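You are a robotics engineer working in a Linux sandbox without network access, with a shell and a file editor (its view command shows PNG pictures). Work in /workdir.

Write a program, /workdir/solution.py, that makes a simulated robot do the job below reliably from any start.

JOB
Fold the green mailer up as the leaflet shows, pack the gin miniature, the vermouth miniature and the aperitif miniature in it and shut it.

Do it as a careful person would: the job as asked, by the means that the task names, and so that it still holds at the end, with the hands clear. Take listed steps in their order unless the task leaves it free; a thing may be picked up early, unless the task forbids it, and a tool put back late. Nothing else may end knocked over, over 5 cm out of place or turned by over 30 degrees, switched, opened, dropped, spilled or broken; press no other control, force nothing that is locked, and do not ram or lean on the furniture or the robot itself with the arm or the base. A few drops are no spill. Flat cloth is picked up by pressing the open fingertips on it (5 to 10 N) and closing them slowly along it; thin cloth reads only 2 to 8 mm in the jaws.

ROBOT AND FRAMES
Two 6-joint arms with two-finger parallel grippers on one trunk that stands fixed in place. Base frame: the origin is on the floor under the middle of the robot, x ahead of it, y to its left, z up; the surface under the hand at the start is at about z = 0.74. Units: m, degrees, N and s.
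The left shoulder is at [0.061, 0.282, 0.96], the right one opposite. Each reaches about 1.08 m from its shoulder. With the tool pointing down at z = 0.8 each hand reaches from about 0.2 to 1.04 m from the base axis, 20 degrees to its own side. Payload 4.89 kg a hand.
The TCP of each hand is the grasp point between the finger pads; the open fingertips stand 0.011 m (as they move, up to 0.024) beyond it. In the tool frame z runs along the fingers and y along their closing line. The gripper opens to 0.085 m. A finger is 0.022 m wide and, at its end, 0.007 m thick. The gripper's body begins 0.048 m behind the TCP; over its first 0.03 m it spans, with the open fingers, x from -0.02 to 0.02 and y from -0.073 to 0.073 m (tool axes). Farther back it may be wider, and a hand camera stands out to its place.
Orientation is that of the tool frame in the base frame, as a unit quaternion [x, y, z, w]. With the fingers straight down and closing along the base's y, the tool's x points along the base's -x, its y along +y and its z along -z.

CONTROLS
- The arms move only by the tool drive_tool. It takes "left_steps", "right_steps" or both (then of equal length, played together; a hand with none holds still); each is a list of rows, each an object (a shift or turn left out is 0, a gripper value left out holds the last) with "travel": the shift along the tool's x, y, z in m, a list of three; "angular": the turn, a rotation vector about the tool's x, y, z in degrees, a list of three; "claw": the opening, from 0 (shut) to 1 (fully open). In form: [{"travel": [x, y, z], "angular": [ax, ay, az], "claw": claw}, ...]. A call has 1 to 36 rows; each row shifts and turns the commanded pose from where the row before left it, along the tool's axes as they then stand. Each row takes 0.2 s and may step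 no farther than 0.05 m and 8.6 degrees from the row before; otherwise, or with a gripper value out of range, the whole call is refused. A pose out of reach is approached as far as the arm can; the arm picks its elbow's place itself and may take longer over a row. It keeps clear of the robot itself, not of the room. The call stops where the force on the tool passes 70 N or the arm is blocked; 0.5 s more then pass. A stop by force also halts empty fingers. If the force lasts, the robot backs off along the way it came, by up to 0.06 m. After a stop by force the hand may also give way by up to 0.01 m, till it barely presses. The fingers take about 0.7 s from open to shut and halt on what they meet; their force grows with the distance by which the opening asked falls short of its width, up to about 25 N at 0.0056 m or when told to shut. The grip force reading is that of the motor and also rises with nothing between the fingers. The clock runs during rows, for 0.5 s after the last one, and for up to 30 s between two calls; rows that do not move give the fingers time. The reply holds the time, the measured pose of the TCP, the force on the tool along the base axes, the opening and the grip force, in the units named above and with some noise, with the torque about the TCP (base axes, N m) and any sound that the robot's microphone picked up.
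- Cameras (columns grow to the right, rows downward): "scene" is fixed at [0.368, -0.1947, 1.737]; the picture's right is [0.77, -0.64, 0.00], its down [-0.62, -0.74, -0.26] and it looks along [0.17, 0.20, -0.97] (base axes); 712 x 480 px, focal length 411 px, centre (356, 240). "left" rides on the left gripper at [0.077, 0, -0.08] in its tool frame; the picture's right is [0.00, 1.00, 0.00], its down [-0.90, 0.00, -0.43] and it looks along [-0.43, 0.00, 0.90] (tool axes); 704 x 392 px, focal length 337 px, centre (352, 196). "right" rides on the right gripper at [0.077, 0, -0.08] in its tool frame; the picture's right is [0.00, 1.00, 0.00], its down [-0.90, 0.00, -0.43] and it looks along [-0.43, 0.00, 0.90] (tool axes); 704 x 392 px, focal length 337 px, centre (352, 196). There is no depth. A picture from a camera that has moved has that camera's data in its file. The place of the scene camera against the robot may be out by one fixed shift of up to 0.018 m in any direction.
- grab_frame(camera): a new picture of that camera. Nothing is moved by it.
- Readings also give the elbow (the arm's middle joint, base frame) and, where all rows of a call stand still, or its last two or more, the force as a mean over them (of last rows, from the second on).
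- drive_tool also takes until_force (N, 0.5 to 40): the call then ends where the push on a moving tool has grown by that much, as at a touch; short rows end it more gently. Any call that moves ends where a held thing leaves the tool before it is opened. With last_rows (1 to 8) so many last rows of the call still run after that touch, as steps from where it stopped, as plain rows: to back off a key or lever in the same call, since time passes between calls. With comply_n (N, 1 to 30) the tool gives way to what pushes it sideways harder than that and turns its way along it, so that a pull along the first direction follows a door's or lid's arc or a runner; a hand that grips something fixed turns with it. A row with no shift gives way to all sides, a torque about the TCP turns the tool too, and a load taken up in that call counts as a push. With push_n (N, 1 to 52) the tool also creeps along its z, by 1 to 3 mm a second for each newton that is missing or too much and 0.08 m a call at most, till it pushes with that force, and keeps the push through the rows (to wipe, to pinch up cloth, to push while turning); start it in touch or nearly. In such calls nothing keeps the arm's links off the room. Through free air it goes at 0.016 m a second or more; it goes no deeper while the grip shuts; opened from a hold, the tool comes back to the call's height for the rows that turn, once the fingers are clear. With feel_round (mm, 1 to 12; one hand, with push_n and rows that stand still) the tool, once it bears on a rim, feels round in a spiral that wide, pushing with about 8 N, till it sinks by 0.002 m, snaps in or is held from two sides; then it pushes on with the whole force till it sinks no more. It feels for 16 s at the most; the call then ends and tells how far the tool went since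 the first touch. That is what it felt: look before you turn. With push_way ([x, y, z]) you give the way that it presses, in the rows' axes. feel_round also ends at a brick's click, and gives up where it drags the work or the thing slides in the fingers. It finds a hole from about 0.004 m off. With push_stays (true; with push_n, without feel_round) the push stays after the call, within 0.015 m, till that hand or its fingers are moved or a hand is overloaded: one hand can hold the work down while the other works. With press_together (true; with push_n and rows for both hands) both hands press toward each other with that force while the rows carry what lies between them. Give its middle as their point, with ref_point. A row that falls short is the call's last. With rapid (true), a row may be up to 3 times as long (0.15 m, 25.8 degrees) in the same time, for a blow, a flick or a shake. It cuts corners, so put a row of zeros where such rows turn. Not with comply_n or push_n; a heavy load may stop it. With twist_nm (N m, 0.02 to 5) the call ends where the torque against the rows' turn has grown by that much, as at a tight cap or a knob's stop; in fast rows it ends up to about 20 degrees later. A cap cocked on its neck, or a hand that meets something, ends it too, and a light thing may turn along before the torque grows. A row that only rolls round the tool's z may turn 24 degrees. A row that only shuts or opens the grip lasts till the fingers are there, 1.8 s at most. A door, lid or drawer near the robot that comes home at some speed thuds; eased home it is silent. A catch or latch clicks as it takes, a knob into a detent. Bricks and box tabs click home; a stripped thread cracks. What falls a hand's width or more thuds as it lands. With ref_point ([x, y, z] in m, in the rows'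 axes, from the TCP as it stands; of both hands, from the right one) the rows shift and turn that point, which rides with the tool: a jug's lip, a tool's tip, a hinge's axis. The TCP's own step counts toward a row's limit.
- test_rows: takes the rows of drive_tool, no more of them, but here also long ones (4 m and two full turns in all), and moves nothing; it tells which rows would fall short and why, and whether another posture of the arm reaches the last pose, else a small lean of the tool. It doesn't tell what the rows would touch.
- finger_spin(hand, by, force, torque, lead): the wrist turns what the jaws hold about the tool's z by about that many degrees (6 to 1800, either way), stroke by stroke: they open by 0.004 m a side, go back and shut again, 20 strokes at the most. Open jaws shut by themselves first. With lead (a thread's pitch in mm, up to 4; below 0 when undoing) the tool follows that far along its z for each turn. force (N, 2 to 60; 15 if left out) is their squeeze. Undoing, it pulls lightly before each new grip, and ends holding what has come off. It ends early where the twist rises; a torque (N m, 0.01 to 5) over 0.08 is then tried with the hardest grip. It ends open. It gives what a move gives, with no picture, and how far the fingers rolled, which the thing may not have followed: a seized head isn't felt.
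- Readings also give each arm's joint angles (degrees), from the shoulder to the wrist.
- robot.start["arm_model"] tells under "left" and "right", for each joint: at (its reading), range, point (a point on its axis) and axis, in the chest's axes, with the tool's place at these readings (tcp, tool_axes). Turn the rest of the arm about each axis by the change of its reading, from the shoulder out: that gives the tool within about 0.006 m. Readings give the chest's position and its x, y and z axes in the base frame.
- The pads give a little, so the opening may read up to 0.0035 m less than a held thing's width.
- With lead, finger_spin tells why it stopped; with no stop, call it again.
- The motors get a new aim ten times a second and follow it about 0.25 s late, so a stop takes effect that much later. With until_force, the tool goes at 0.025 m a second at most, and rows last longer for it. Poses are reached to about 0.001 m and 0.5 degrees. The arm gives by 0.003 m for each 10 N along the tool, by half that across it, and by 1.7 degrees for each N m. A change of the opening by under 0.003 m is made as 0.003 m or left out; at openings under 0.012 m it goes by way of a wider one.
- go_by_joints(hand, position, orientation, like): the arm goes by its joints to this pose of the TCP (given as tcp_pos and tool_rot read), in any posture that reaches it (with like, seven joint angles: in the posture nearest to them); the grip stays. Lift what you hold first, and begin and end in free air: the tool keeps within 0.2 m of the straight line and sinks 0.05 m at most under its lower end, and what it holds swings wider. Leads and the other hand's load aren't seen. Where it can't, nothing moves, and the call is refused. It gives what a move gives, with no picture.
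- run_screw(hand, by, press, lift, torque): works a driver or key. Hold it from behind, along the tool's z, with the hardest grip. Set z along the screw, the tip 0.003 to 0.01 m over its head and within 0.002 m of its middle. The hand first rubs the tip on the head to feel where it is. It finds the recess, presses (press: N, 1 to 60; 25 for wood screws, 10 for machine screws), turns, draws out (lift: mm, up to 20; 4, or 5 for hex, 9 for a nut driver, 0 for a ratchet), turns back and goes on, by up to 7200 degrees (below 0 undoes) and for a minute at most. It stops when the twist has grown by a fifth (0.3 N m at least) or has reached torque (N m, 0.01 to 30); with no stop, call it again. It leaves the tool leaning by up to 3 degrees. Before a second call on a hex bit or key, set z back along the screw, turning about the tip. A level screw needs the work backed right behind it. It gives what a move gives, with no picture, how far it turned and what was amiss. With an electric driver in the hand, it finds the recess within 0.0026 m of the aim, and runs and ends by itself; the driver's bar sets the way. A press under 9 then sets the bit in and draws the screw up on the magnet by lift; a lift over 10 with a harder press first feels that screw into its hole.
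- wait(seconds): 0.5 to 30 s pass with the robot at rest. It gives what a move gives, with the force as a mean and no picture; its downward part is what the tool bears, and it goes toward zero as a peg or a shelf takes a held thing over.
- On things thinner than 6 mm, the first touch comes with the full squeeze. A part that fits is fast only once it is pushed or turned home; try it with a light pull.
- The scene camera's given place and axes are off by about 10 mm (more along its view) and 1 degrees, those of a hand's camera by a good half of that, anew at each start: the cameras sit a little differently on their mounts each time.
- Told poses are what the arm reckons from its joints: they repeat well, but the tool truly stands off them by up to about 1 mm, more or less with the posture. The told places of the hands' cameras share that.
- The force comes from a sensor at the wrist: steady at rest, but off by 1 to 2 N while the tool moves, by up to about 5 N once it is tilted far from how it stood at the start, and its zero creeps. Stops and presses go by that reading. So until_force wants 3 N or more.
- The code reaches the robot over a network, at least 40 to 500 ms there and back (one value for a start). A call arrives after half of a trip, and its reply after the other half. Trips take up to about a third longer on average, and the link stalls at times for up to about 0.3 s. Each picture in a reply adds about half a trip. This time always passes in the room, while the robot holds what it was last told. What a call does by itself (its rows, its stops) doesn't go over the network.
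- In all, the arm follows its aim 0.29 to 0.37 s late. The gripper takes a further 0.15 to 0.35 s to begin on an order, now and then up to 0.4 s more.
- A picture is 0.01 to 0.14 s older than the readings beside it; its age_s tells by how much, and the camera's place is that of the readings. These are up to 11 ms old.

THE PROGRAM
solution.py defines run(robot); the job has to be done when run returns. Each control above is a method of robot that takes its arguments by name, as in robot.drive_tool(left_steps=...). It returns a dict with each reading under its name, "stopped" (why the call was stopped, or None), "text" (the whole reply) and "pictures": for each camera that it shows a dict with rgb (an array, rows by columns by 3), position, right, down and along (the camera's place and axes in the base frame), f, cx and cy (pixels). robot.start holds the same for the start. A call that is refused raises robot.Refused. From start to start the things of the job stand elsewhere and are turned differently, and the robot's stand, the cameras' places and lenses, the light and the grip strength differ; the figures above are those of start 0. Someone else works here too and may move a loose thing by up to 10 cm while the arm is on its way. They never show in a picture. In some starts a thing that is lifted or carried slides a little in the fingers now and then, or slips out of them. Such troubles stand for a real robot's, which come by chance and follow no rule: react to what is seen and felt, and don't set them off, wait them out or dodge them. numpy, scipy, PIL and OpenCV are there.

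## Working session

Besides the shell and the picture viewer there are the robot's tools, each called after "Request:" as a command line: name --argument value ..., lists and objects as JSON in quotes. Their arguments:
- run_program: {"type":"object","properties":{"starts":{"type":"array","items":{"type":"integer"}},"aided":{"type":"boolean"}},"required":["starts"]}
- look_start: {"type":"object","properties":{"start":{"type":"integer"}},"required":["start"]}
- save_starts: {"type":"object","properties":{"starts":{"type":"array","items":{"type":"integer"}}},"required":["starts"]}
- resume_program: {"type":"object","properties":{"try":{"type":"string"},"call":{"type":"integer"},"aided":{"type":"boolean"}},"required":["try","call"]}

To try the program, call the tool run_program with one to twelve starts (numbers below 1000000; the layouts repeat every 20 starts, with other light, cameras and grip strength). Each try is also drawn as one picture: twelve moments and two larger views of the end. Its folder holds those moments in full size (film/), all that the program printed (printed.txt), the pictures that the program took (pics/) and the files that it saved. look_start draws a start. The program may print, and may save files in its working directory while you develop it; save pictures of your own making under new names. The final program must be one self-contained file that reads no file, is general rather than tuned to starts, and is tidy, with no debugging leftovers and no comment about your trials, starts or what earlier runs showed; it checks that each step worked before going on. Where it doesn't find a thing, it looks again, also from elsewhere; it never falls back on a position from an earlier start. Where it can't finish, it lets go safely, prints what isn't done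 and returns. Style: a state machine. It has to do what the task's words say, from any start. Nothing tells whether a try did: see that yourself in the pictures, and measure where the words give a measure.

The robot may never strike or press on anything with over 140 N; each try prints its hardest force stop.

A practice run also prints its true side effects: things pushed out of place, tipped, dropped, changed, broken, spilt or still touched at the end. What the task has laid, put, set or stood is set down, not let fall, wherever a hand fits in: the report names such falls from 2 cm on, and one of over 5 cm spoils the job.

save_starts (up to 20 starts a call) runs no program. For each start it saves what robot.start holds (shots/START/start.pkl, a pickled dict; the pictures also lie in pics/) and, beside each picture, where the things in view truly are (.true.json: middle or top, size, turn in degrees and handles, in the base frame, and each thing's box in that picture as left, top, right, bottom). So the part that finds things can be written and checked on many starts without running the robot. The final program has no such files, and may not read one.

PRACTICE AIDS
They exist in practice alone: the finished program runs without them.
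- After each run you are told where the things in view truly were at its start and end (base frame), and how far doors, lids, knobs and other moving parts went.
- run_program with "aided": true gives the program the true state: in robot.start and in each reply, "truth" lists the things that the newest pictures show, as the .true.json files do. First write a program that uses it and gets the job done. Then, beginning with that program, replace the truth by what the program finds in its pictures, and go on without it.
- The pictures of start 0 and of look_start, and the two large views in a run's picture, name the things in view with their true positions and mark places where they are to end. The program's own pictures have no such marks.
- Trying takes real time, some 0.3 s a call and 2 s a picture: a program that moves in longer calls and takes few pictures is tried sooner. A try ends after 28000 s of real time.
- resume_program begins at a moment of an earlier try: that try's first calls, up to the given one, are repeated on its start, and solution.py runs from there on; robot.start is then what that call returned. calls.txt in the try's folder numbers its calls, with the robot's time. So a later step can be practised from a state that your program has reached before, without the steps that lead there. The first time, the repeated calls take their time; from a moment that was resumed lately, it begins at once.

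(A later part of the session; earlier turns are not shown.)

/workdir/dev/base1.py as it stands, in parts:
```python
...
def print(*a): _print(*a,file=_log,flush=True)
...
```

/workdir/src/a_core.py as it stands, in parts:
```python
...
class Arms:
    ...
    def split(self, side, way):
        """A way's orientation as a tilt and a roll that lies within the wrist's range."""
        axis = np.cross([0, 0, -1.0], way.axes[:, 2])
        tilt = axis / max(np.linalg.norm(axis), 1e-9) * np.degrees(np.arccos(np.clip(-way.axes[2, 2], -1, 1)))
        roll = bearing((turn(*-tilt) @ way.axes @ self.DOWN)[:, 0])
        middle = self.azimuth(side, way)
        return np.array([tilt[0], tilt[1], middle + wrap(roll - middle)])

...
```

```bash
cd /workdir && sed -n 1050,1560p solution.py
```

```text
        self.lead_inner_wall((210, 50, 54), (225, 54, 51), (238, 58, 46))

    def lead_inner_wall(self, *stages):
        """Turn the inner wall down into the mailer; each stage is its angle, the finger's radius and the opening."""
        self.go([roll_pose(*over_wall(angle, radius, 4.8), gap) for angle, radius, gap in stages], step=6, settle=2)

    def pinch_side(self):
        """Pinch the inner wall's tabs over their slots, then ease the grip and press them in with the palm."""
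        self.arms.heard = ""
        self.go([roll_pose(60, 14, 44)], [floor_pose(-1.5)], step=4, settle=2)
        for pad in ((64, 13, 35), (68, 13, 28), (72, 14, 24), (76, 15, 20), (80, 16, 16)):
            self.go([roll_pose(*pad)], step=4, settle=3)
        for drag in (9, 6, 3):
            for pad in ((84, 17, 12), (90, 18, 0), (90, drag, 0), (85.5, -2, 12)):
                self.go([roll_pose(*pad)], step=3, settle=4)
                if self.arms.gap(self.side) < 5:
                    raise Setback("the side's walls are not between the fingers")
            if self.arms.heard.count("click") >= 2:
                break
        self.go([roll_pose(84, 10, 14), roll_pose(70, 15, 40), roll_pose(60, 15, 60)], step=4, settle=2)
        self.go([roll_pose(60, 100, 60, slant=0.3)], step=15)

    def crease_wing(self):
        self.go([(260, 20, 150, 0, 20, 15)], [(-70, -65, 130, -90, -20), (-35, -60, 82, -90, -20)], settle=1)
        self.confirm()
        self.go(other=[(-35, -60, 63, -90, -20)], step=5)
        self.go([(220, 110, 120, 0, 20, 30), wing_pose(-25)])
        self.go([wing_pose(angle) for angle in (*range(0, 151, 15), 160, 170, 180)], step=10, settle=2)
        self.go([wing_pose(angle) for angle in (160, 140, 120, 100, 85, 70)] + [(190, 30, 130, 0, 35)], step=20)
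        self.go(other=[(-35, -60, 80, -90, -20), (-70, -90, 130, -90, -20)])

    def shut_lid(self):
        """Lower the lid, bend the tuck flap over the front wall, lead its edge inside and press it home."""
        front, rear = (90, 15, -40), (90, 20, 20)
        self.go([(150, -120, 130, 45, 15, -20)], [(-200, 60, 280, 0, -10), (-20, 100, 270, 0, -10, 10)], settle=1)
        self.confirm()
        self.go([(-15, -100, 70, *front), (-15, -65, 56, *front)], [tuck_pose(97, 0, 40, 10)])
        self.go(other=[tuck_pose(opening, 0, 40, 10) for opening in (90, 80, 70, 60, 52, 45)], step=15, settle=2)
        self.go([(40, -110, 50, *front), (100, -105, 60, 90, 12, -20), (210, -60, 80, 90, 12),
                 (250, 60, 100, 90, 20, 10)])
        self.go(other=[tuck_pose(opening, 0, 42) for opening in (35, 25, 15, 8, 2)], step=15, settle=2)
        self.go([(180, 120, 80, *rear), (-17, 110, 60, *rear), (-17, 66, 30, *rear)])
        self.go(other=[tuck_pose(2, 15, 45), tuck_pose(2, 30, 48), tuck_pose(2, 43, 50)], step=8, settle=2)
        self.go(other=[tuck_pose(2, 42, 58), tuck_edge_pose(-110, 33, 3), tuck_edge_pose(-110, 27)], step=5, settle=2)
        for edge in ((-102, 30), (-94, 38), (-80, 52), (-68, 71, -5), (-64, 75, -8), (-52, 77, -12), (-52, 65, -12)):
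            self.go(other=[tuck_edge_pose(*edge)], step=5, settle=2)
        self.go([(-10, 110, 60, *rear), (60, 100, 170, *rear), lid_pose(58)])
        self.go([lid_pose(opening) for opening in (40, 30, 20)], step=8, settle=2)
        self.go(other=[tuck_edge_pose(-56, 76, -12), tuck_edge_pose(-90, 85, -12), (-150, -120, 130, 0, -15, -10)],
                step=15)
        self.press_lid()

    def press_lid(self):
        self.go([lid_pose(12), lid_pose(6)], step=8, settle=2)
        self.go([lid_pose(-6)], step=4, settle=3, touch=20)
        self.go([lid_pose(20), (150, 0, 150, 90, 22)], step=10)


# ---------------------------------------------------------------- moving things about

Grip = namedtuple("Grip", "turn y lean x")  # against the miniature's frame; x is where it is lowered in
GRIPS = {"gin": Grip(180, 12, -20, 22), "vermouth": Grip(180, 12, -20, -22), "aperitif": Grip(0, -34, 0, 0)}
WIDE, TIGHT, LOOSE = 78.0, 34.0, 50.0  # openings round a miniature


class Packer(Folder):
    """The hands' moves that slide the blank and carry the miniatures."""

    def __init__(self, robot):
        super().__init__(robot)
        self.bottles = {}  # the frames of the miniatures on the table
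        self.source = None  # where the miniature in the hand was taken

    def cage(self, frames, sense, front):
        """Ways for two fingertips in opposite notches of the blank, which take it along these frames."""
        def seated(frame, x, y, yaw):
            inside = frame.to_base([x, y, 0])[0] - front
            return frame.way(x, y, np.interp(inside, [-40, -25, 4, 14], [-6, 0.3, 0.3, -0.1]), yaw)

        seats = notches(sense)
        line = np.subtract(*frames[0].to_base(seats))
        if not -100 <= sense * wrap(bearing(line) - SQUARE) < 80:
            seats, line = seats[::-1], -line
        spare = min(85 - sense * wrap(bearing(line) - SQUARE), 120)
        frames = [frame for frame in frames if abs(frame.yaw - frames[0].yaw) <= spare]
        paths = {}
        for side, (x, y, _) in zip(SIDES, seats):
            for yaw in -90 * np.sign(x) * np.array([1, -1]):
                paths[side] = [seated(frame, x, y, yaw) for frame in frames]
                if all(abs(self.arms.roll(side, way)) < 160 for way in paths[side]):
                    break
        return paths

    def push_blank(self, frames, sense, front):
        paths = self.cage(frames, sense, front)
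        frame = frames[0]
        beside = {}
        for side, path in paths.items():
            away = np.sign(frame.to_local(path[0].tip)) * [5, 5, 0]
            beside[side] = path[0]._replace(tip=path[0].tip + frame.axes @ away)
        self.arms.move({side: [raised(way, 100), raised(way, 70)] for side, way in beside.items()}, settle=1)
        self.confirm()
        self.arms.move({side: [raised(way, 10)] for side, way in beside.items()})
        self.arms.move({side: [way, paths[side][0]] for side, way in beside.items()}, step=5)
        self.arms.move(paths, step=9, settle=2)
        self.arms.move({side: [raised(path[-1], 80)] for side, path in paths.items()})

    def grip_frame(self, name, frame, pose):
        """The frame in which the hand takes a miniature, turned a little if the wrist can't roll so far."""
        frame = frame.shifted(yaw=GRIPS[name].turn)
        roll = self.arms.roll(self.side, frame.way(*pose))
        return frame.shifted(yaw=np.clip(roll, -170, 170) - roll)

    def pick(self, name, y, lean, height):
        """Come down over a miniature, look at it closely, grip it and lift it to this height."""
        for hover in ((max(height + 20, 100), 55), (55,), (55,)):
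            expected = self.bottles[name]
            grip = self.grip_frame(name, expected, (0, y, 55, 0, 0, lean))
            self.go([(0, y, z, 0, 0, lean, WIDE) for z in hover], frame=grip, settle=2)
            frame = find_bottles(self.eyes.look(HAND[self.side])).get(name)
            if frame is None:
                del self.bottles[name]
                raise Setback(f"the {name} miniature is not under the hand")
            self.bottles[name] = frame
            off, turned = np.linalg.norm(frame.xy - expected.xy), abs(wrap(frame.yaw - expected.yaw))
            if off > 30 or turned > 30:
                raise Setback(f"the {name} miniature does not lie as expected")
            if off < 12 and turned < 10:
                break
        grip = self.grip_frame(name, frame, (0, y, 55, 0, 0, lean))
        self.go([(0, y, 35, 0, 0, lean, WIDE)], frame=grip, step=20)
        if self.go([(0, y, 8, 0, 0, lean, WIDE)], frame=grip, step=8, touch=10):
            raise Setback(f"the fingers met something beside the {name} miniature")
        self.go([(0, y, 8, 0, 0, lean, TIGHT)], frame=grip, settle=3)
        self.arms.laden = True
        self.source = (grip, 0, y, lean, 0)
        self.go([(0, y, height, 0, 0, lean, TIGHT)], frame=grip, step=25, settle=2)
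        if abs(self.arms.gap(self.side) - 43) > 5:
            raise Setback(f"the {name} miniature is not in the hand")

    def set_down(self, frame, x, y, lean, floor, highest=22):
        """Lower the miniature in the hand till it touches, and open the fingers a little."""
        for step, z, force in ((6, 20, 6), (3, 6.5, 4), (3, 6.5, 7)):
            self.go([(x, y, floor + z, 0, 0, lean, TIGHT)], frame=frame, step=step, touch=force)
            height = frame.to_local(self.arms.measured(self.side).tip)[2] - floor
            if height < 12:
                break
            if height > 40:
                raise Setback("the miniature met something on its way down")
        if height > highest:
            raise Setback("the miniature did not reach the ground")
        self.arms.laden = False
        self.go([(x, y, floor + height + 1, 0, 0, lean, LOOSE)], frame=frame, settle=3)

    def let_go(self):
        """Lay a miniature that is still in the hand back where it was taken, and withdraw the hands."""
        if self.arms.laden and abs(self.arms.gap(self.side) - 43) < 5:
            frame, x, y, lean, _ = self.source
            way = self.arms.aim[self.side]
            height = 95 if np.linalg.norm(way.tip[:2] - frame.xy) > 60 else way.tip[2] - TABLE
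            self.arms.move({self.side: [raised(way, TABLE + height - way.tip[2])]}, step=15)
            if abs(self.mailer.frame.to_local(way.tip)[0]) < 150:
                self.go([(150, -50, height, 0, 0, lean, TIGHT), (290, 0, height, 0, 0, lean, TIGHT)], step=35)
            self.go([(x, y, height, 0, 0, lean, TIGHT)], frame=frame, step=35)
            self.set_down(*self.source)
        self.arms.laden = False
        super().let_go()

    def park(self, name, place, height):
        """Lay a miniature at this place, turned as its packing grip wants it."""
        y = 12 if GRIPS[name].turn else -12
        self.pick(name, y, 0, height)
        frame = Frame(*place, SQUARE)
        self.go([(0, y, height, 0, 0, 0, TIGHT)], frame=frame, step=35)
        self.set_down(frame, 0, y, 0, 0)
        self.bottles[name] = frame.shifted(yaw=GRIPS[name].turn)
        self.go([(0, y, 10, 0, 0, 0, 60), (0, y, 130, 0, 0, 0, 60)], frame=frame, step=30)

    def stow(self, name, crowded):
        """Lay a miniature in the mailer, on another if that is crowded; the first two are then pushed aside."""
        _, y, lean, x = GRIPS[name]
        self.pick(name, y, lean, 95)
        x, y = x * self.side, y + (3 if x else 5)
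        self.go([(290, 0, 95, 0, 0, lean, TIGHT)], step=35)
        self.go([(*point, 0, 0, lean, TIGHT) for point in ((150, -50, 95), (x, y - 15, 95), (x, y, 85))], step=35)
        self.set_down(self.mailer.frame, x, y, lean, 3, 36 if crowded else 22)
        del self.bottles[name]
        if crowded:
            self.go([(x, y, 80, 0, 0, lean, LOOSE)], step=20)
        elif x:
            way = np.sign(x)

            def pushing(depth, tilt, back=0):
                tip = [way * depth, y, 13] + hand_axes(0, -way * tilt, lean) @ [0, -25 * way, -back]
                return (*tip, 0, -way * tilt, lean, LOOSE)

            self.go([pushing(-3, 10), pushing(5, 20), pushing(18, 28), pushing(30, 30)], step=6, settle=2)
            self.go([pushing(26, 30), pushing(26, 30, 30), (0, 0, 80, 0, 0, lean, LOOSE)], step=20)
        self.go([(0, y - 10 * abs(np.sign(x)), 115, 0, 0, lean, LOOSE)], step=20, settle=1)
        self.go([(150, -60, 140, 0, 10, -10)])


# ---------------------------------------------------------------- the job

STAGES = {"place": "laying the blank square", "walls": "raising the front and back walls",
          "upright": "standing the walls upright", "ears": "folding the ears in", "square": "squaring the walls",
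          "sides": "rolling the sides in", "pack": "packing the miniatures", "wings": "folding the wings in",
          "lid": "shutting the lid"}
VANTAGES = ((250, 0, 215, 90, 28, 0, FULL_GAP), (230, -70, 240, 55, 22, -10, FULL_GAP),
            (380, -40, 330, 90, 12, 0, FULL_GAP), (330, 40, 300, 150, 0, 0, FULL_GAP),
            (330, -80, 330, 10, 0, 0, FULL_GAP))
OVERHEAD = (115, -40, 200, 0, 0, 15)  # the hands' cameras see the mailer's floor from here
EARS = [(ear, side) for side in SIDES for ear in ("back ear", "front ear")]


def side_angles(side, *angles):
    return {(name, side): angle for name, angle in zip(("outer", "top", "inner"), angles)}


class Job(Packer):
    """The state machine: each state is a method that names the next one.

    A stage that finds its work undone makes one move and goes to "look", which leads back to it by way of "clear".
    """

    def __init__(self, robot):
        super().__init__(robot)
        self.stage = "place"
        self.room = self.goal = None
        self.outcomes = [{}]  # the angles that the last move may have left
        self.vantage = 0
        self.sees_in = True  # whether the scene camera sees over the mailer's walls
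        self.locked = set()  # the sides whose tabs are home
        self.packed = {}  # the frames of the miniatures in the mailer
        self.attempts = Counter()

    def step(self, state):
        if state in STAGES:
            self.stage = state
        try:
            return getattr(self, state)()
        except (Setback, self.arms.robot.Refused) as setback:
            print(f"Setback while {STAGES[self.stage]}: {setback}")
            return "recover"

    def attempt(self, task, limit, *outcomes):
        """Count a go at this task and note what may come of it; gives the number of earlier goes."""
        self.attempts[task] += 1
        if self.attempts[task] > limit:
            raise Defeat(f"could not {task}")
        self.outcomes = [*outcomes, {}]
        return self.attempts[task] - 1

    def recover(self):
        earlier = self.attempt("get over its setbacks", 40, *self.outcomes[:-1])
        self.let_go()
        if len(self.bottles) + len(self.packed) < len(BOTTLES):
            self.vantage = earlier % len(VANTAGES)
        return "look" if self.room else "survey"

    def survey(self):
        """Find the flat blank, the cameras' errors, the miniatures and a place to work."""
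        earlier = self.attempt("find the flat mailer", 3)
        self.both(Frame(620, 0, SQUARE), VANTAGES[2 + earlier])
        shots, flat = [self.eyes.look()], Mailer(Frame(600, 0, 0))
        frames = [self.eyes.search(shots[0][:1], flat, range(-180, 180, 4)).frame]
        x, y = np.clip(frames[0].shifted(0, MIDDLE).xy, [420, -200], [720, 200])
        for frame, pose in ((Frame(max(x, 540), y, SQUARE), (200, -190, 300, 15, 20, -10)),
                            (Frame(x, y, SQUARE), (190, 0, 220, 120, 10))):
            self.both(frame, pose)
            shots.append(self.eyes.look())
            frames.append(self.eyes.search(shots[-1], flat, frames[0].yaw + np.arange(-12, 13, 4)).frame)
        self.mailer, share = self.eyes.calibrate(shots, frames)
        if share < 0.8:
            self.eyes = Eyes(self.arms.robot)
            return "survey"
        self.bottles = find_bottles(sum(shots, []))
        self.room = Room([views[0] for views in shots], self.mailer, self.bottles)
        self.goal = self.room.workplace()
        self.sees_in = shots[0][0].steepness(self.goal) > 0.85
        return "clear"

    def look(self):
        """See what the last move has left of the mailer, and where the miniatures are."""
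        x, y = self.mailer.frame.xy
        pose = VANTAGES[self.vantage]
        if self.stage == "pack" and not self.sees_in and self.vantage == 0:
            pose = OVERHEAD
        self.both(Frame(np.clip(x, 470, 720), np.clip(y, -150, 150), SQUARE), pose)
        views = self.eyes.look()
        if not self.locate(views):
            return self.look_elsewhere("make out the mailer")
        if self.stage not in ("wings", "lid"):
            self.count_bottles(views)
        return "clear"

    def look_elsewhere(self, task):
        self.attempt(task, 2 * len(VANTAGES), *self.outcomes[:-1])
        self.vantage = (self.vantage + 1) % len(VANTAGES)
        return "look"

    def locate(self, views):
        swing = 180 if self.stage == "place" else 32
        yaws = self.mailer.frame.yaw + np.arange(-swing, swing + 1, 4)
        mailer, share = self.eyes.recognise(views, self.mailer, self.outcomes, yaws)
        if share > 0.7:
            self.mailer, self.outcomes = mailer, [{}]
        return share > 0.7

    def count_bottles(self, views):
        """Sort the miniatures into those in the mailer and those on the table."""
        def outside(frame):
            return np.any(abs(self.mailer.frame.to_local(frame.origin)[:2]) > [95, 60]) or len(self.locked) < 2

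        self.bottles = find_bottles(views, self.bottles)
        self.bottles = {name: frame for name, frame in self.bottles.items() if outside(frame)}
        if len(self.locked) == 2:
            finders = [BottleFinder(view, boxed=True) for view in views]
            for name in BOTTLES:
                find = max((finder.inside(self.mailer.frame, name) for finder in finders), key=lambda f: f.score)
                if find.score > (0.6 if name in self.bottles else 0.4):
                    self.packed[name] = find.frame
                if name in self.packed:
                    self.bottles.pop(name, None)

    def handy(self, name, frame):
        """Whether the packing grip has room: the camera leans neither over the mailer nor far back."""
        grip = frame.shifted(yaw=GRIPS[name].turn)
        x, y, _ = self.goal.to_local(grip.to_base([0, -130, 0]))
        return abs(x) > 200 and y < 260 and 390 < np.linalg.norm(frame.xy - [60, -420 * np.sign(x)]) < 880

    def clear(self):
        """Move a miniature that lies in the way, or where it could not be taken for packing."""
        for name in BOTTLES:
            if name not in self.bottles and name not in self.packed:
                return self.look_elsewhere(f"find the {name} miniature")
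        self.vantage = 0
        if self.stage == "place":
            route = self.room.route(self.mailer.frame, self.goal)
            swept = paint([part for frame in route for part in placed(frame, OUTLINES.values())])
            keep_out = cv2.dilate(swept, np.ones((7, 7))) | paint(placed(self.goal, WORK_ZONE))
            in_use = keep_out
        else:
            keep_out = paint(placed(self.mailer.frame, WORK_ZONE))
            in_use = cv2.erode(keep_out, np.ones((13, 13)))
        for name, frame in self.bottles.items():
            if (footprint(frame, 0) & in_use).any() or not self.handy(name, frame):
                others = [other for key, other in self.bottles.items() if key != name]
                own = 1 if frame.xy[1] < self.goal.xy[1] else -1
                for self.side in (own, -own):
                    place = self.room.parking(self.side, frame.xy, keep_out, others)
                    if place:
                        self.attempt(f"move the {name} miniature out of the way", 8)
                        self.stand_by(-self.side)
                        self.park(name, place, 45)
                        return "look"
        return self.stage

    def place(self):
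        x, y, _ = self.goal.to_local(self.mailer.frame.origin)
        need = wrap(self.goal.yaw - self.mailer.frame.yaw)
        if abs(x) < 18 and -8 < y < 9 and abs(need) < 4:
            return "walls"
        self.attempt("lay the blank square", 14)
        sense = 1 if need > 0 else -1
        route = self.room.route(self.mailer.frame, self.goal.shifted(0, -np.clip(y, -5, 3), 1.5 * sense))
        if self.room.margin(route[0], sense) < min(20, self.room.margin(route[0], -sense)):
            route, sense = [frame for frame in route if frame.yaw == route[0].yaw], -sense
        self.push_blank(route, sense, self.room.front)
        return "look"

    def walls(self):
        if min(self.mailer["front"], self.mailer["back"]) > 25:
            self.mailer = self.mailer.folded({"floor": None})
            return "upright"
        tilted = self.mailer["floor"] > 7
        earlier = self.attempt("raise the front and back walls", 12, {"floor": 0, "front": 45, "back": 38},
                               {"floor": 12, "back": 12}, {"floor": 12, "front": 45, "back": 12})
        self.side = SIDES[earlier // 2 % 2]
        self.hold_back()
        if not tilted:
            self.lift_front((8, 9, 7)[earlier % 3])
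        self.raise_front()
        self.raise_back()
        return "look"

    def upright(self):
        earlier = self.attempts["stand the walls upright"]
        low = [wall for wall in ("back", "front") if self.mailer[wall] < 86 - 2 * earlier]
        if not low:
            return "ears"
        self.attempt("stand the walls upright", 5, {"front": 87, "back": 87, **dict.fromkeys(EARS, -12)})
        self.side = 1
        self.hold_side()
        if "back" in low:
            self.crease_back(155 + 2 * earlier)
        if "front" in low:
            self.crease_front(157 + 2 * earlier)
        self.leave_side()
        return "look"

    def ears(self):
        for self.side in SIDES:
            open_ears = [ear for ear in EARS if ear[1] == self.side and self.mailer[ear] < 65]
            if open_ears:
                self.attempt(f"fold the {HAND[self.side]} ears in", 4,
                             {"front": 80, "back": 80, **dict.fromkeys(open_ears, 85)})
                self.hold_floor()
                for ear, _ in open_ears:
                    self.crease_ear(1 if ear == "back ear" else -1)
                self.leave_floor()
                return "look"
        return "square"

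    def square(self):
        earlier = self.attempts["square the walls"]
        if min(self.mailer["front"], self.mailer["back"]) > 86 - 2 * earlier:
            return "sides"
        self.attempt("square the walls", 5, {"front": 88, "back": 88})
        self.side = 1
        self.hold_floor()
        self.square_back()
        self.square_front()
        self.leave_floor()
        return "look"

    def side_is_home(self):
        """Whether the outer wall stands and its tabs were heard to take, or it has stood a second pinch."""
        outer, top, inner = (self.mailer[crease] for crease in side_angles(self.side, 0, 0, 0))
        tried = self.attempts[f"roll the {HAND[self.side]} side in"] > 1 and top + inner > 140
        return abs(outer - 90) < 8 and (self.arms.heard.count("click") >= 2 or tried)

    def sides(self):
        for self.side in SIDES:
            if self.side not in self.locked and self.side_is_home():
                self.locked.add(self.side)
                self.arms.heard = ""
            if self.side in self.locked:
                ears = {ear: 90 for ear in EARS if ear[1] == self.side}
                self.mailer = self.mailer.folded({**side_angles(self.side, 90, 90, 90), **ears})
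                continue
            if min(self.mailer["front"], self.mailer["back"]) < 83 and self.attempts["square the walls"] < 3:
                return "square"
            outer, top, inner = np.cumsum([self.mailer[crease] for crease in side_angles(self.side, 0, 0, 0)])
            if 65 * sind(outer) + 6.6 * sind(top) + 63 * sind(inner) < 15 and outer < 30:
                earlier = self.attempt(f"lift the {HAND[self.side]} side", 12, side_angles(self.side, 1, 17, 2))
                self.hold_floor()
                self.lift_side((6.5, 7.5, 5.5)[earlier % 3])
            else:
                self.attempt(f"roll the {HAND[self.side]} side in", 4,
                             side_angles(self.side, 90, 90, 90), side_angles(self.side, 45, 45, 60))
                self.hold_floor()
                if inner - outer > 70:
                    self.catch_side()
                else:
                    self.roll_side()
                self.pinch_side()
            self.leave_floor()
            return "look"
        return "pack"

    def crowded(self):
        """Whether a miniature in the mailer lies elsewhere than it was meant to."""
        places = {name: self.mailer.frame.to_local(frame.origin) for name, frame in self.packed.items()}
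        return any(abs(x - 51 * np.sign(GRIPS[name].x)) > 9 or abs(y) > 14 for name, (x, y, _) in places.items())

    def pack(self):
        for name in BOTTLES:
            if name not in self.packed:
                self.attempt(f"pack the {name} miniature", 6)
                self.side = 1 if self.bottles[name].xy[1] < self.goal.xy[1] else -1
                self.go([(290, -20, 170, 0, 10)], [(-290, -20, 200, -45, -15)])
                self.stow(name, self.crowded())
                return "look"
        return "wings"

    def wings(self):
        for self.side in SIDES:
            if self.mailer["wing", self.side] < 86 - 4 * self.attempts[f"fold the {HAND[self.side]} wing in"]:
                self.attempt(f"fold the {HAND[self.side]} wing in", 4, {("wing", self.side): 90})
                self.crease_wing()
                return "look"
        return "lid"

    def lid(self):
        if self.mailer["lid"] > 86 and self.mailer["tuck"] > 70:
            return "done"
        self.attempt("shut the lid", 4, {"lid": 91, "tuck": 88}, {"lid": 72, "tuck": 100}, {"lid": 50, "tuck": 45},
                     {"lid": 20, "tuck": 0})
        self.side = 1
        if self.mailer["lid"] > 62 and self.mailer["tuck"] > 70:
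            self.go([(150, 0, 170, 90, 22), lid_pose(45), lid_pose(30)], step=25)
            self.press_lid()
        else:
            self.shut_lid()
        return "look"


def run(robot):
    job, state = Job(robot), "survey"
    try:
        while state != "done":
            state = job.step(state)
    except Defeat as defeat:
        with suppress(Setback, robot.Refused):
            job.let_go()
        undone = list(STAGES.values())[list(STAGES).index(job.stage):]
        print(f"Gave up: {defeat}.  Not done: {', '.join(undone)}.")
    else:
        print("The mailer is folded, packed and shut.")
```

```bash
cd /workdir && for d in runs/093_* runs/094_* runs/095_*; do echo "== $d"; cat $d/printed.txt; cmp -s $d/solution.py solution.py && echo "(same file)"; done; sed -n 60,85p runs/095_start119/calls.txt; python3 - <<'E'
import cv2,numpy as np,glob
d='/workdir/runs/095_start119/pics/'
names=['011_scene','017_right','033_scene','053_scene','059_right','067_scene','073_right','087_scene']
ims=[]
for n in names:
    im=cv2.imread(d+n+'.png'); im=cv2.resize(im,(480,300)); im=np.uint8(np.clip(im*1.3,0,255)); cv2.putText(im,n,(5,20),0,.7,(0,255,255),2); ims.append(im)
cv2.imwrite('/workdir/v/b.jpg',np.vstack([np.hstack(ims[:4]),np.hstack(ims[4:])]))
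E
```

```text
== runs/093_start102
Setback while raising the front and back walls: the card's edge slipped off the finger
Setback while folding the wings in: the mailer may have been moved
The mailer is folded, packed and shut.
(same file)
== runs/093_start103
The mailer is folded, packed and shut.
(same file)
== runs/093_start104
Setback while laying the blank square: the vermouth miniature does not lie as expected
Setback while laying the blank square: the vermouth miniature does not lie as expected
The mailer is folded, packed and shut.
(same file)
== runs/093_start105
The mailer is folded, packed and shut.
(same file)
== runs/093_start106
The mailer is folded, packed and shut.
(same file)
== runs/093_start107
The mailer is folded, packed and shut.
(same file)
== runs/094_start108
Setback while packing the miniatures: the gin miniature does not lie as expected
Setback while packing the miniatures: the gin miniature does not lie as expected
The mailer is folded, packed and shut.
(same file)
== runs/094_start109
Setback while packing the miniatures: the aperitif miniature does not lie as expected
Setback while packing the miniatures: the aperitif miniature does not lie as expected
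The mailer is folded, packed and shut.
(same file)
== runs/094_start110
The mailer is folded, packed and shut.
(same file)
== runs/094_start111
The mailer is folded, packed and shut.
(same file)
== runs/094_start112
The mailer is folded, packed and shut.
(same file)
== runs/094_start113
Setback while raising the front and back walls: the card's edge slipped off the finger
The mailer is folded, packed and shut.
(same file)
== runs/095_start114
The mailer is folded, packed and shut.
(same file)
== runs/095_start115
The mailer is folded, packed and shut.
(same file)
== runs/095_start116
Setback while folding the ears in: the mailer may have been moved
The mailer is folded, packed and shut.
(same file)
== runs/095_start117
Setback while raising the front and back walls: the card's edge slipped off the finger
The mailer is folded, packed and shut.
(same file)
== runs/095_start118
The mailer is folded, packed and shut.
(same file)
== runs/095_start119
Setback while laying the blank square: stopped in row 7 (right hand): the held thing left the tool; the commanded pose is now the measured one
Setback while laying the blank square: the aperitif miniature is not under the hand
The mailer is folded, packed and shut.
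(same file)
60 98.6 s grab_frame
61 99.8 s drive_tool
62 101.6 s drive_tool
63 103.1 s drive_tool
64 104.6 s drive_tool
65 106.5 s drive_tool
66 108.2 s drive_tool
67 110.3 s drive_tool
68 111.8 s drive_tool
69 113.9 s drive_tool
70 118.2 s drive_tool
71 118.2 s grab_frame
72 118.3 s grab_frame
73 118.5 s grab_frame
74 127.0 s drive_tool
75 127.1 s grab_frame
76 128.3 s drive_tool
77 129.8 s drive_tool
78 137.7 s drive_tool
79 138.8 s drive_tool
80 145.5 s drive_tool
81 145.6 s grab_frame
82 145.7 s grab_frame
83 145.8 s grab_frame
84 151.0 s drive_tool
85 151.1 s grab_frame
```

View /workdir/v/b.jpg

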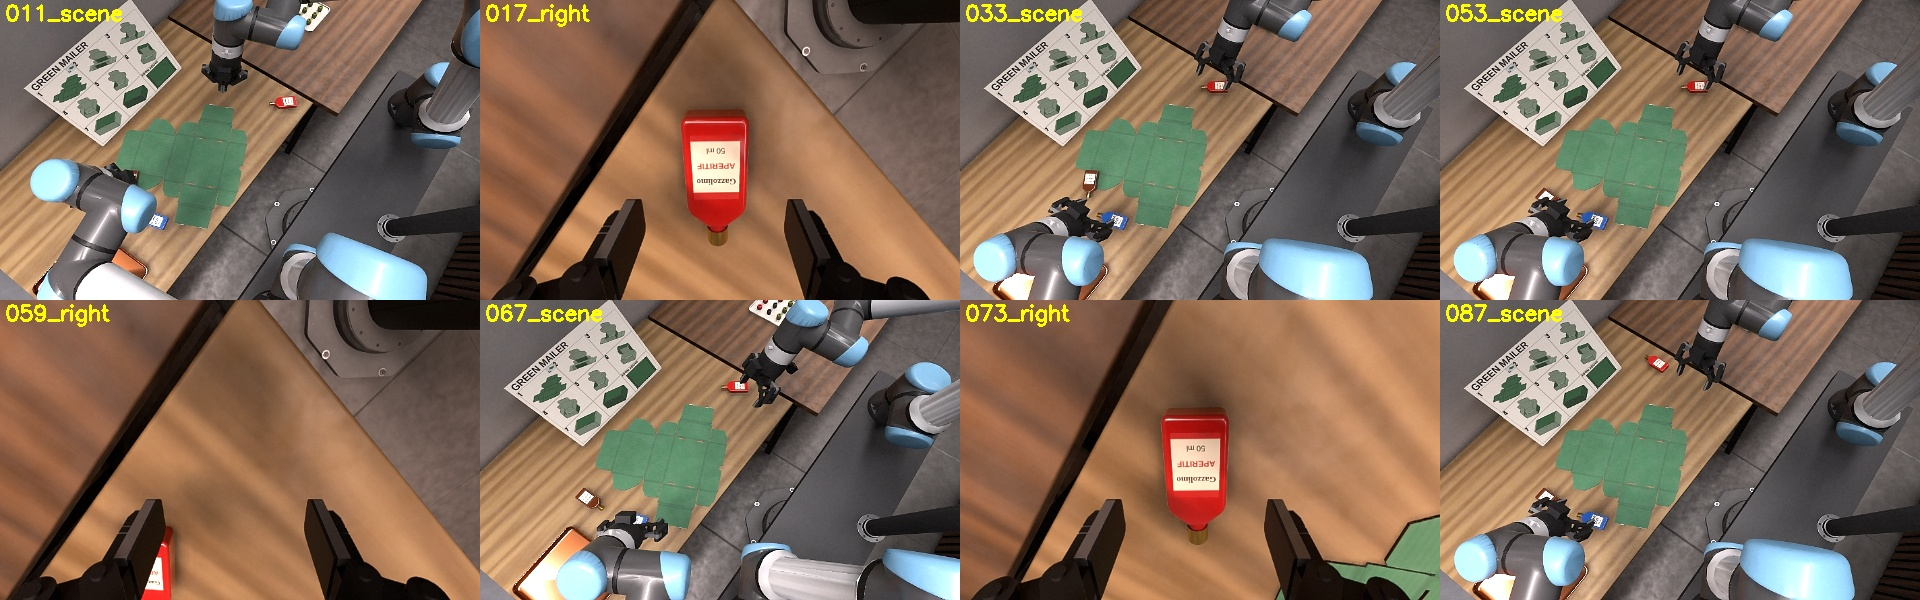

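```bash
cd /workdir && python3 - <<'E'
import cv2,numpy as np,glob,os
rows=[]
for d in ['runs/093_start104','runs/094_start108','runs/094_start109']:
    P=sorted(glob.glob(d+'/pics/*.png'),key=lambda p:int(os.path.basename(p).split('_')[0]))
    n=[int(os.path.basename(p).split('_')[0]) for p in P]
    # single hand pictures = hover looks
    single=[p for p,k in zip(P,n) if 'scene' not in p and k>0 and (k-1 not in n)]
    print(d,[os.path.basename(p) for p in single])
    row=[]
    for p in single[:9]:
        im=cv2.resize(cv2.imread(p),(220,124)); im=np.uint8(np.clip(im*1.3,0,255)); cv2.putText(im,d[-3:]+' '+os.path.basename(p)[:-4],(3,14),0,.5,(0,255,255),1); row.append(im)
    while len(row)<9: row.append(row[0]*0)
    rows.append(np.hstack(row))
cv2.imwrite('v/b.jpg',np.vstack(rows))
E
```

```text
runs/093_start104 ['018_left.png', '040_right.png', '061_left.png', '075_left.png', '351_left.png', '372_left.png', '393_right.png']
runs/094_start108 ['021_right.png', '316_left.png', '327_left.png', '338_left.png', '359_left.png', '380_right.png']
runs/094_start109 ['019_right.png', '276_left.png', '297_left.png', '318_right.png', '329_right.png', '340_right.png']
```

View /workdir/v/b.jpg

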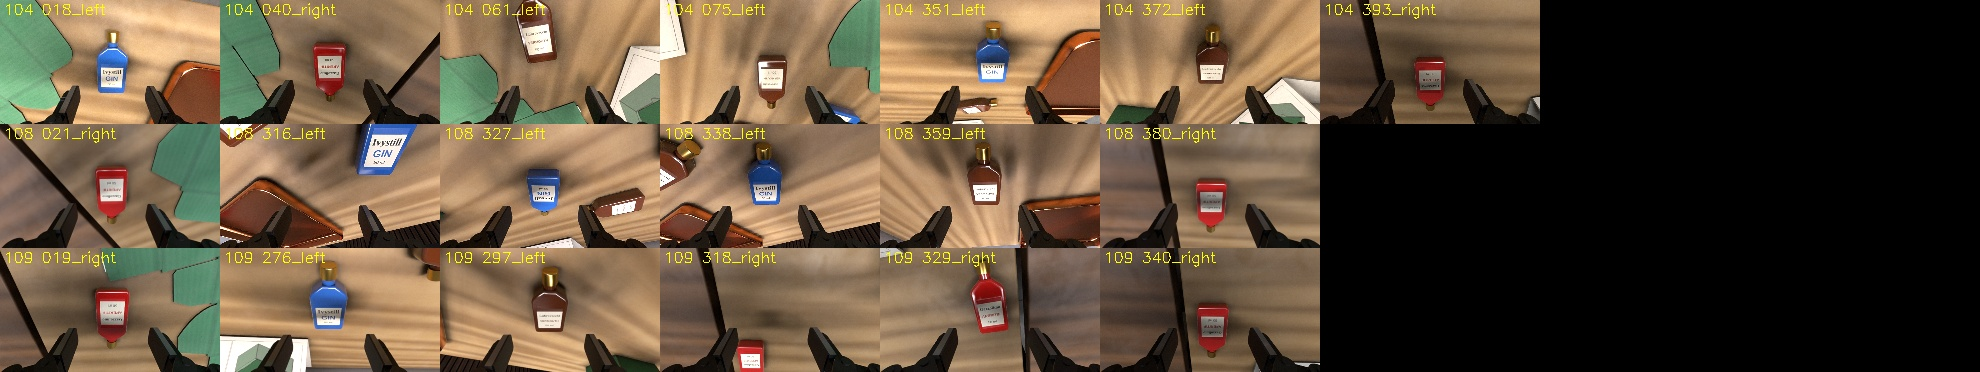

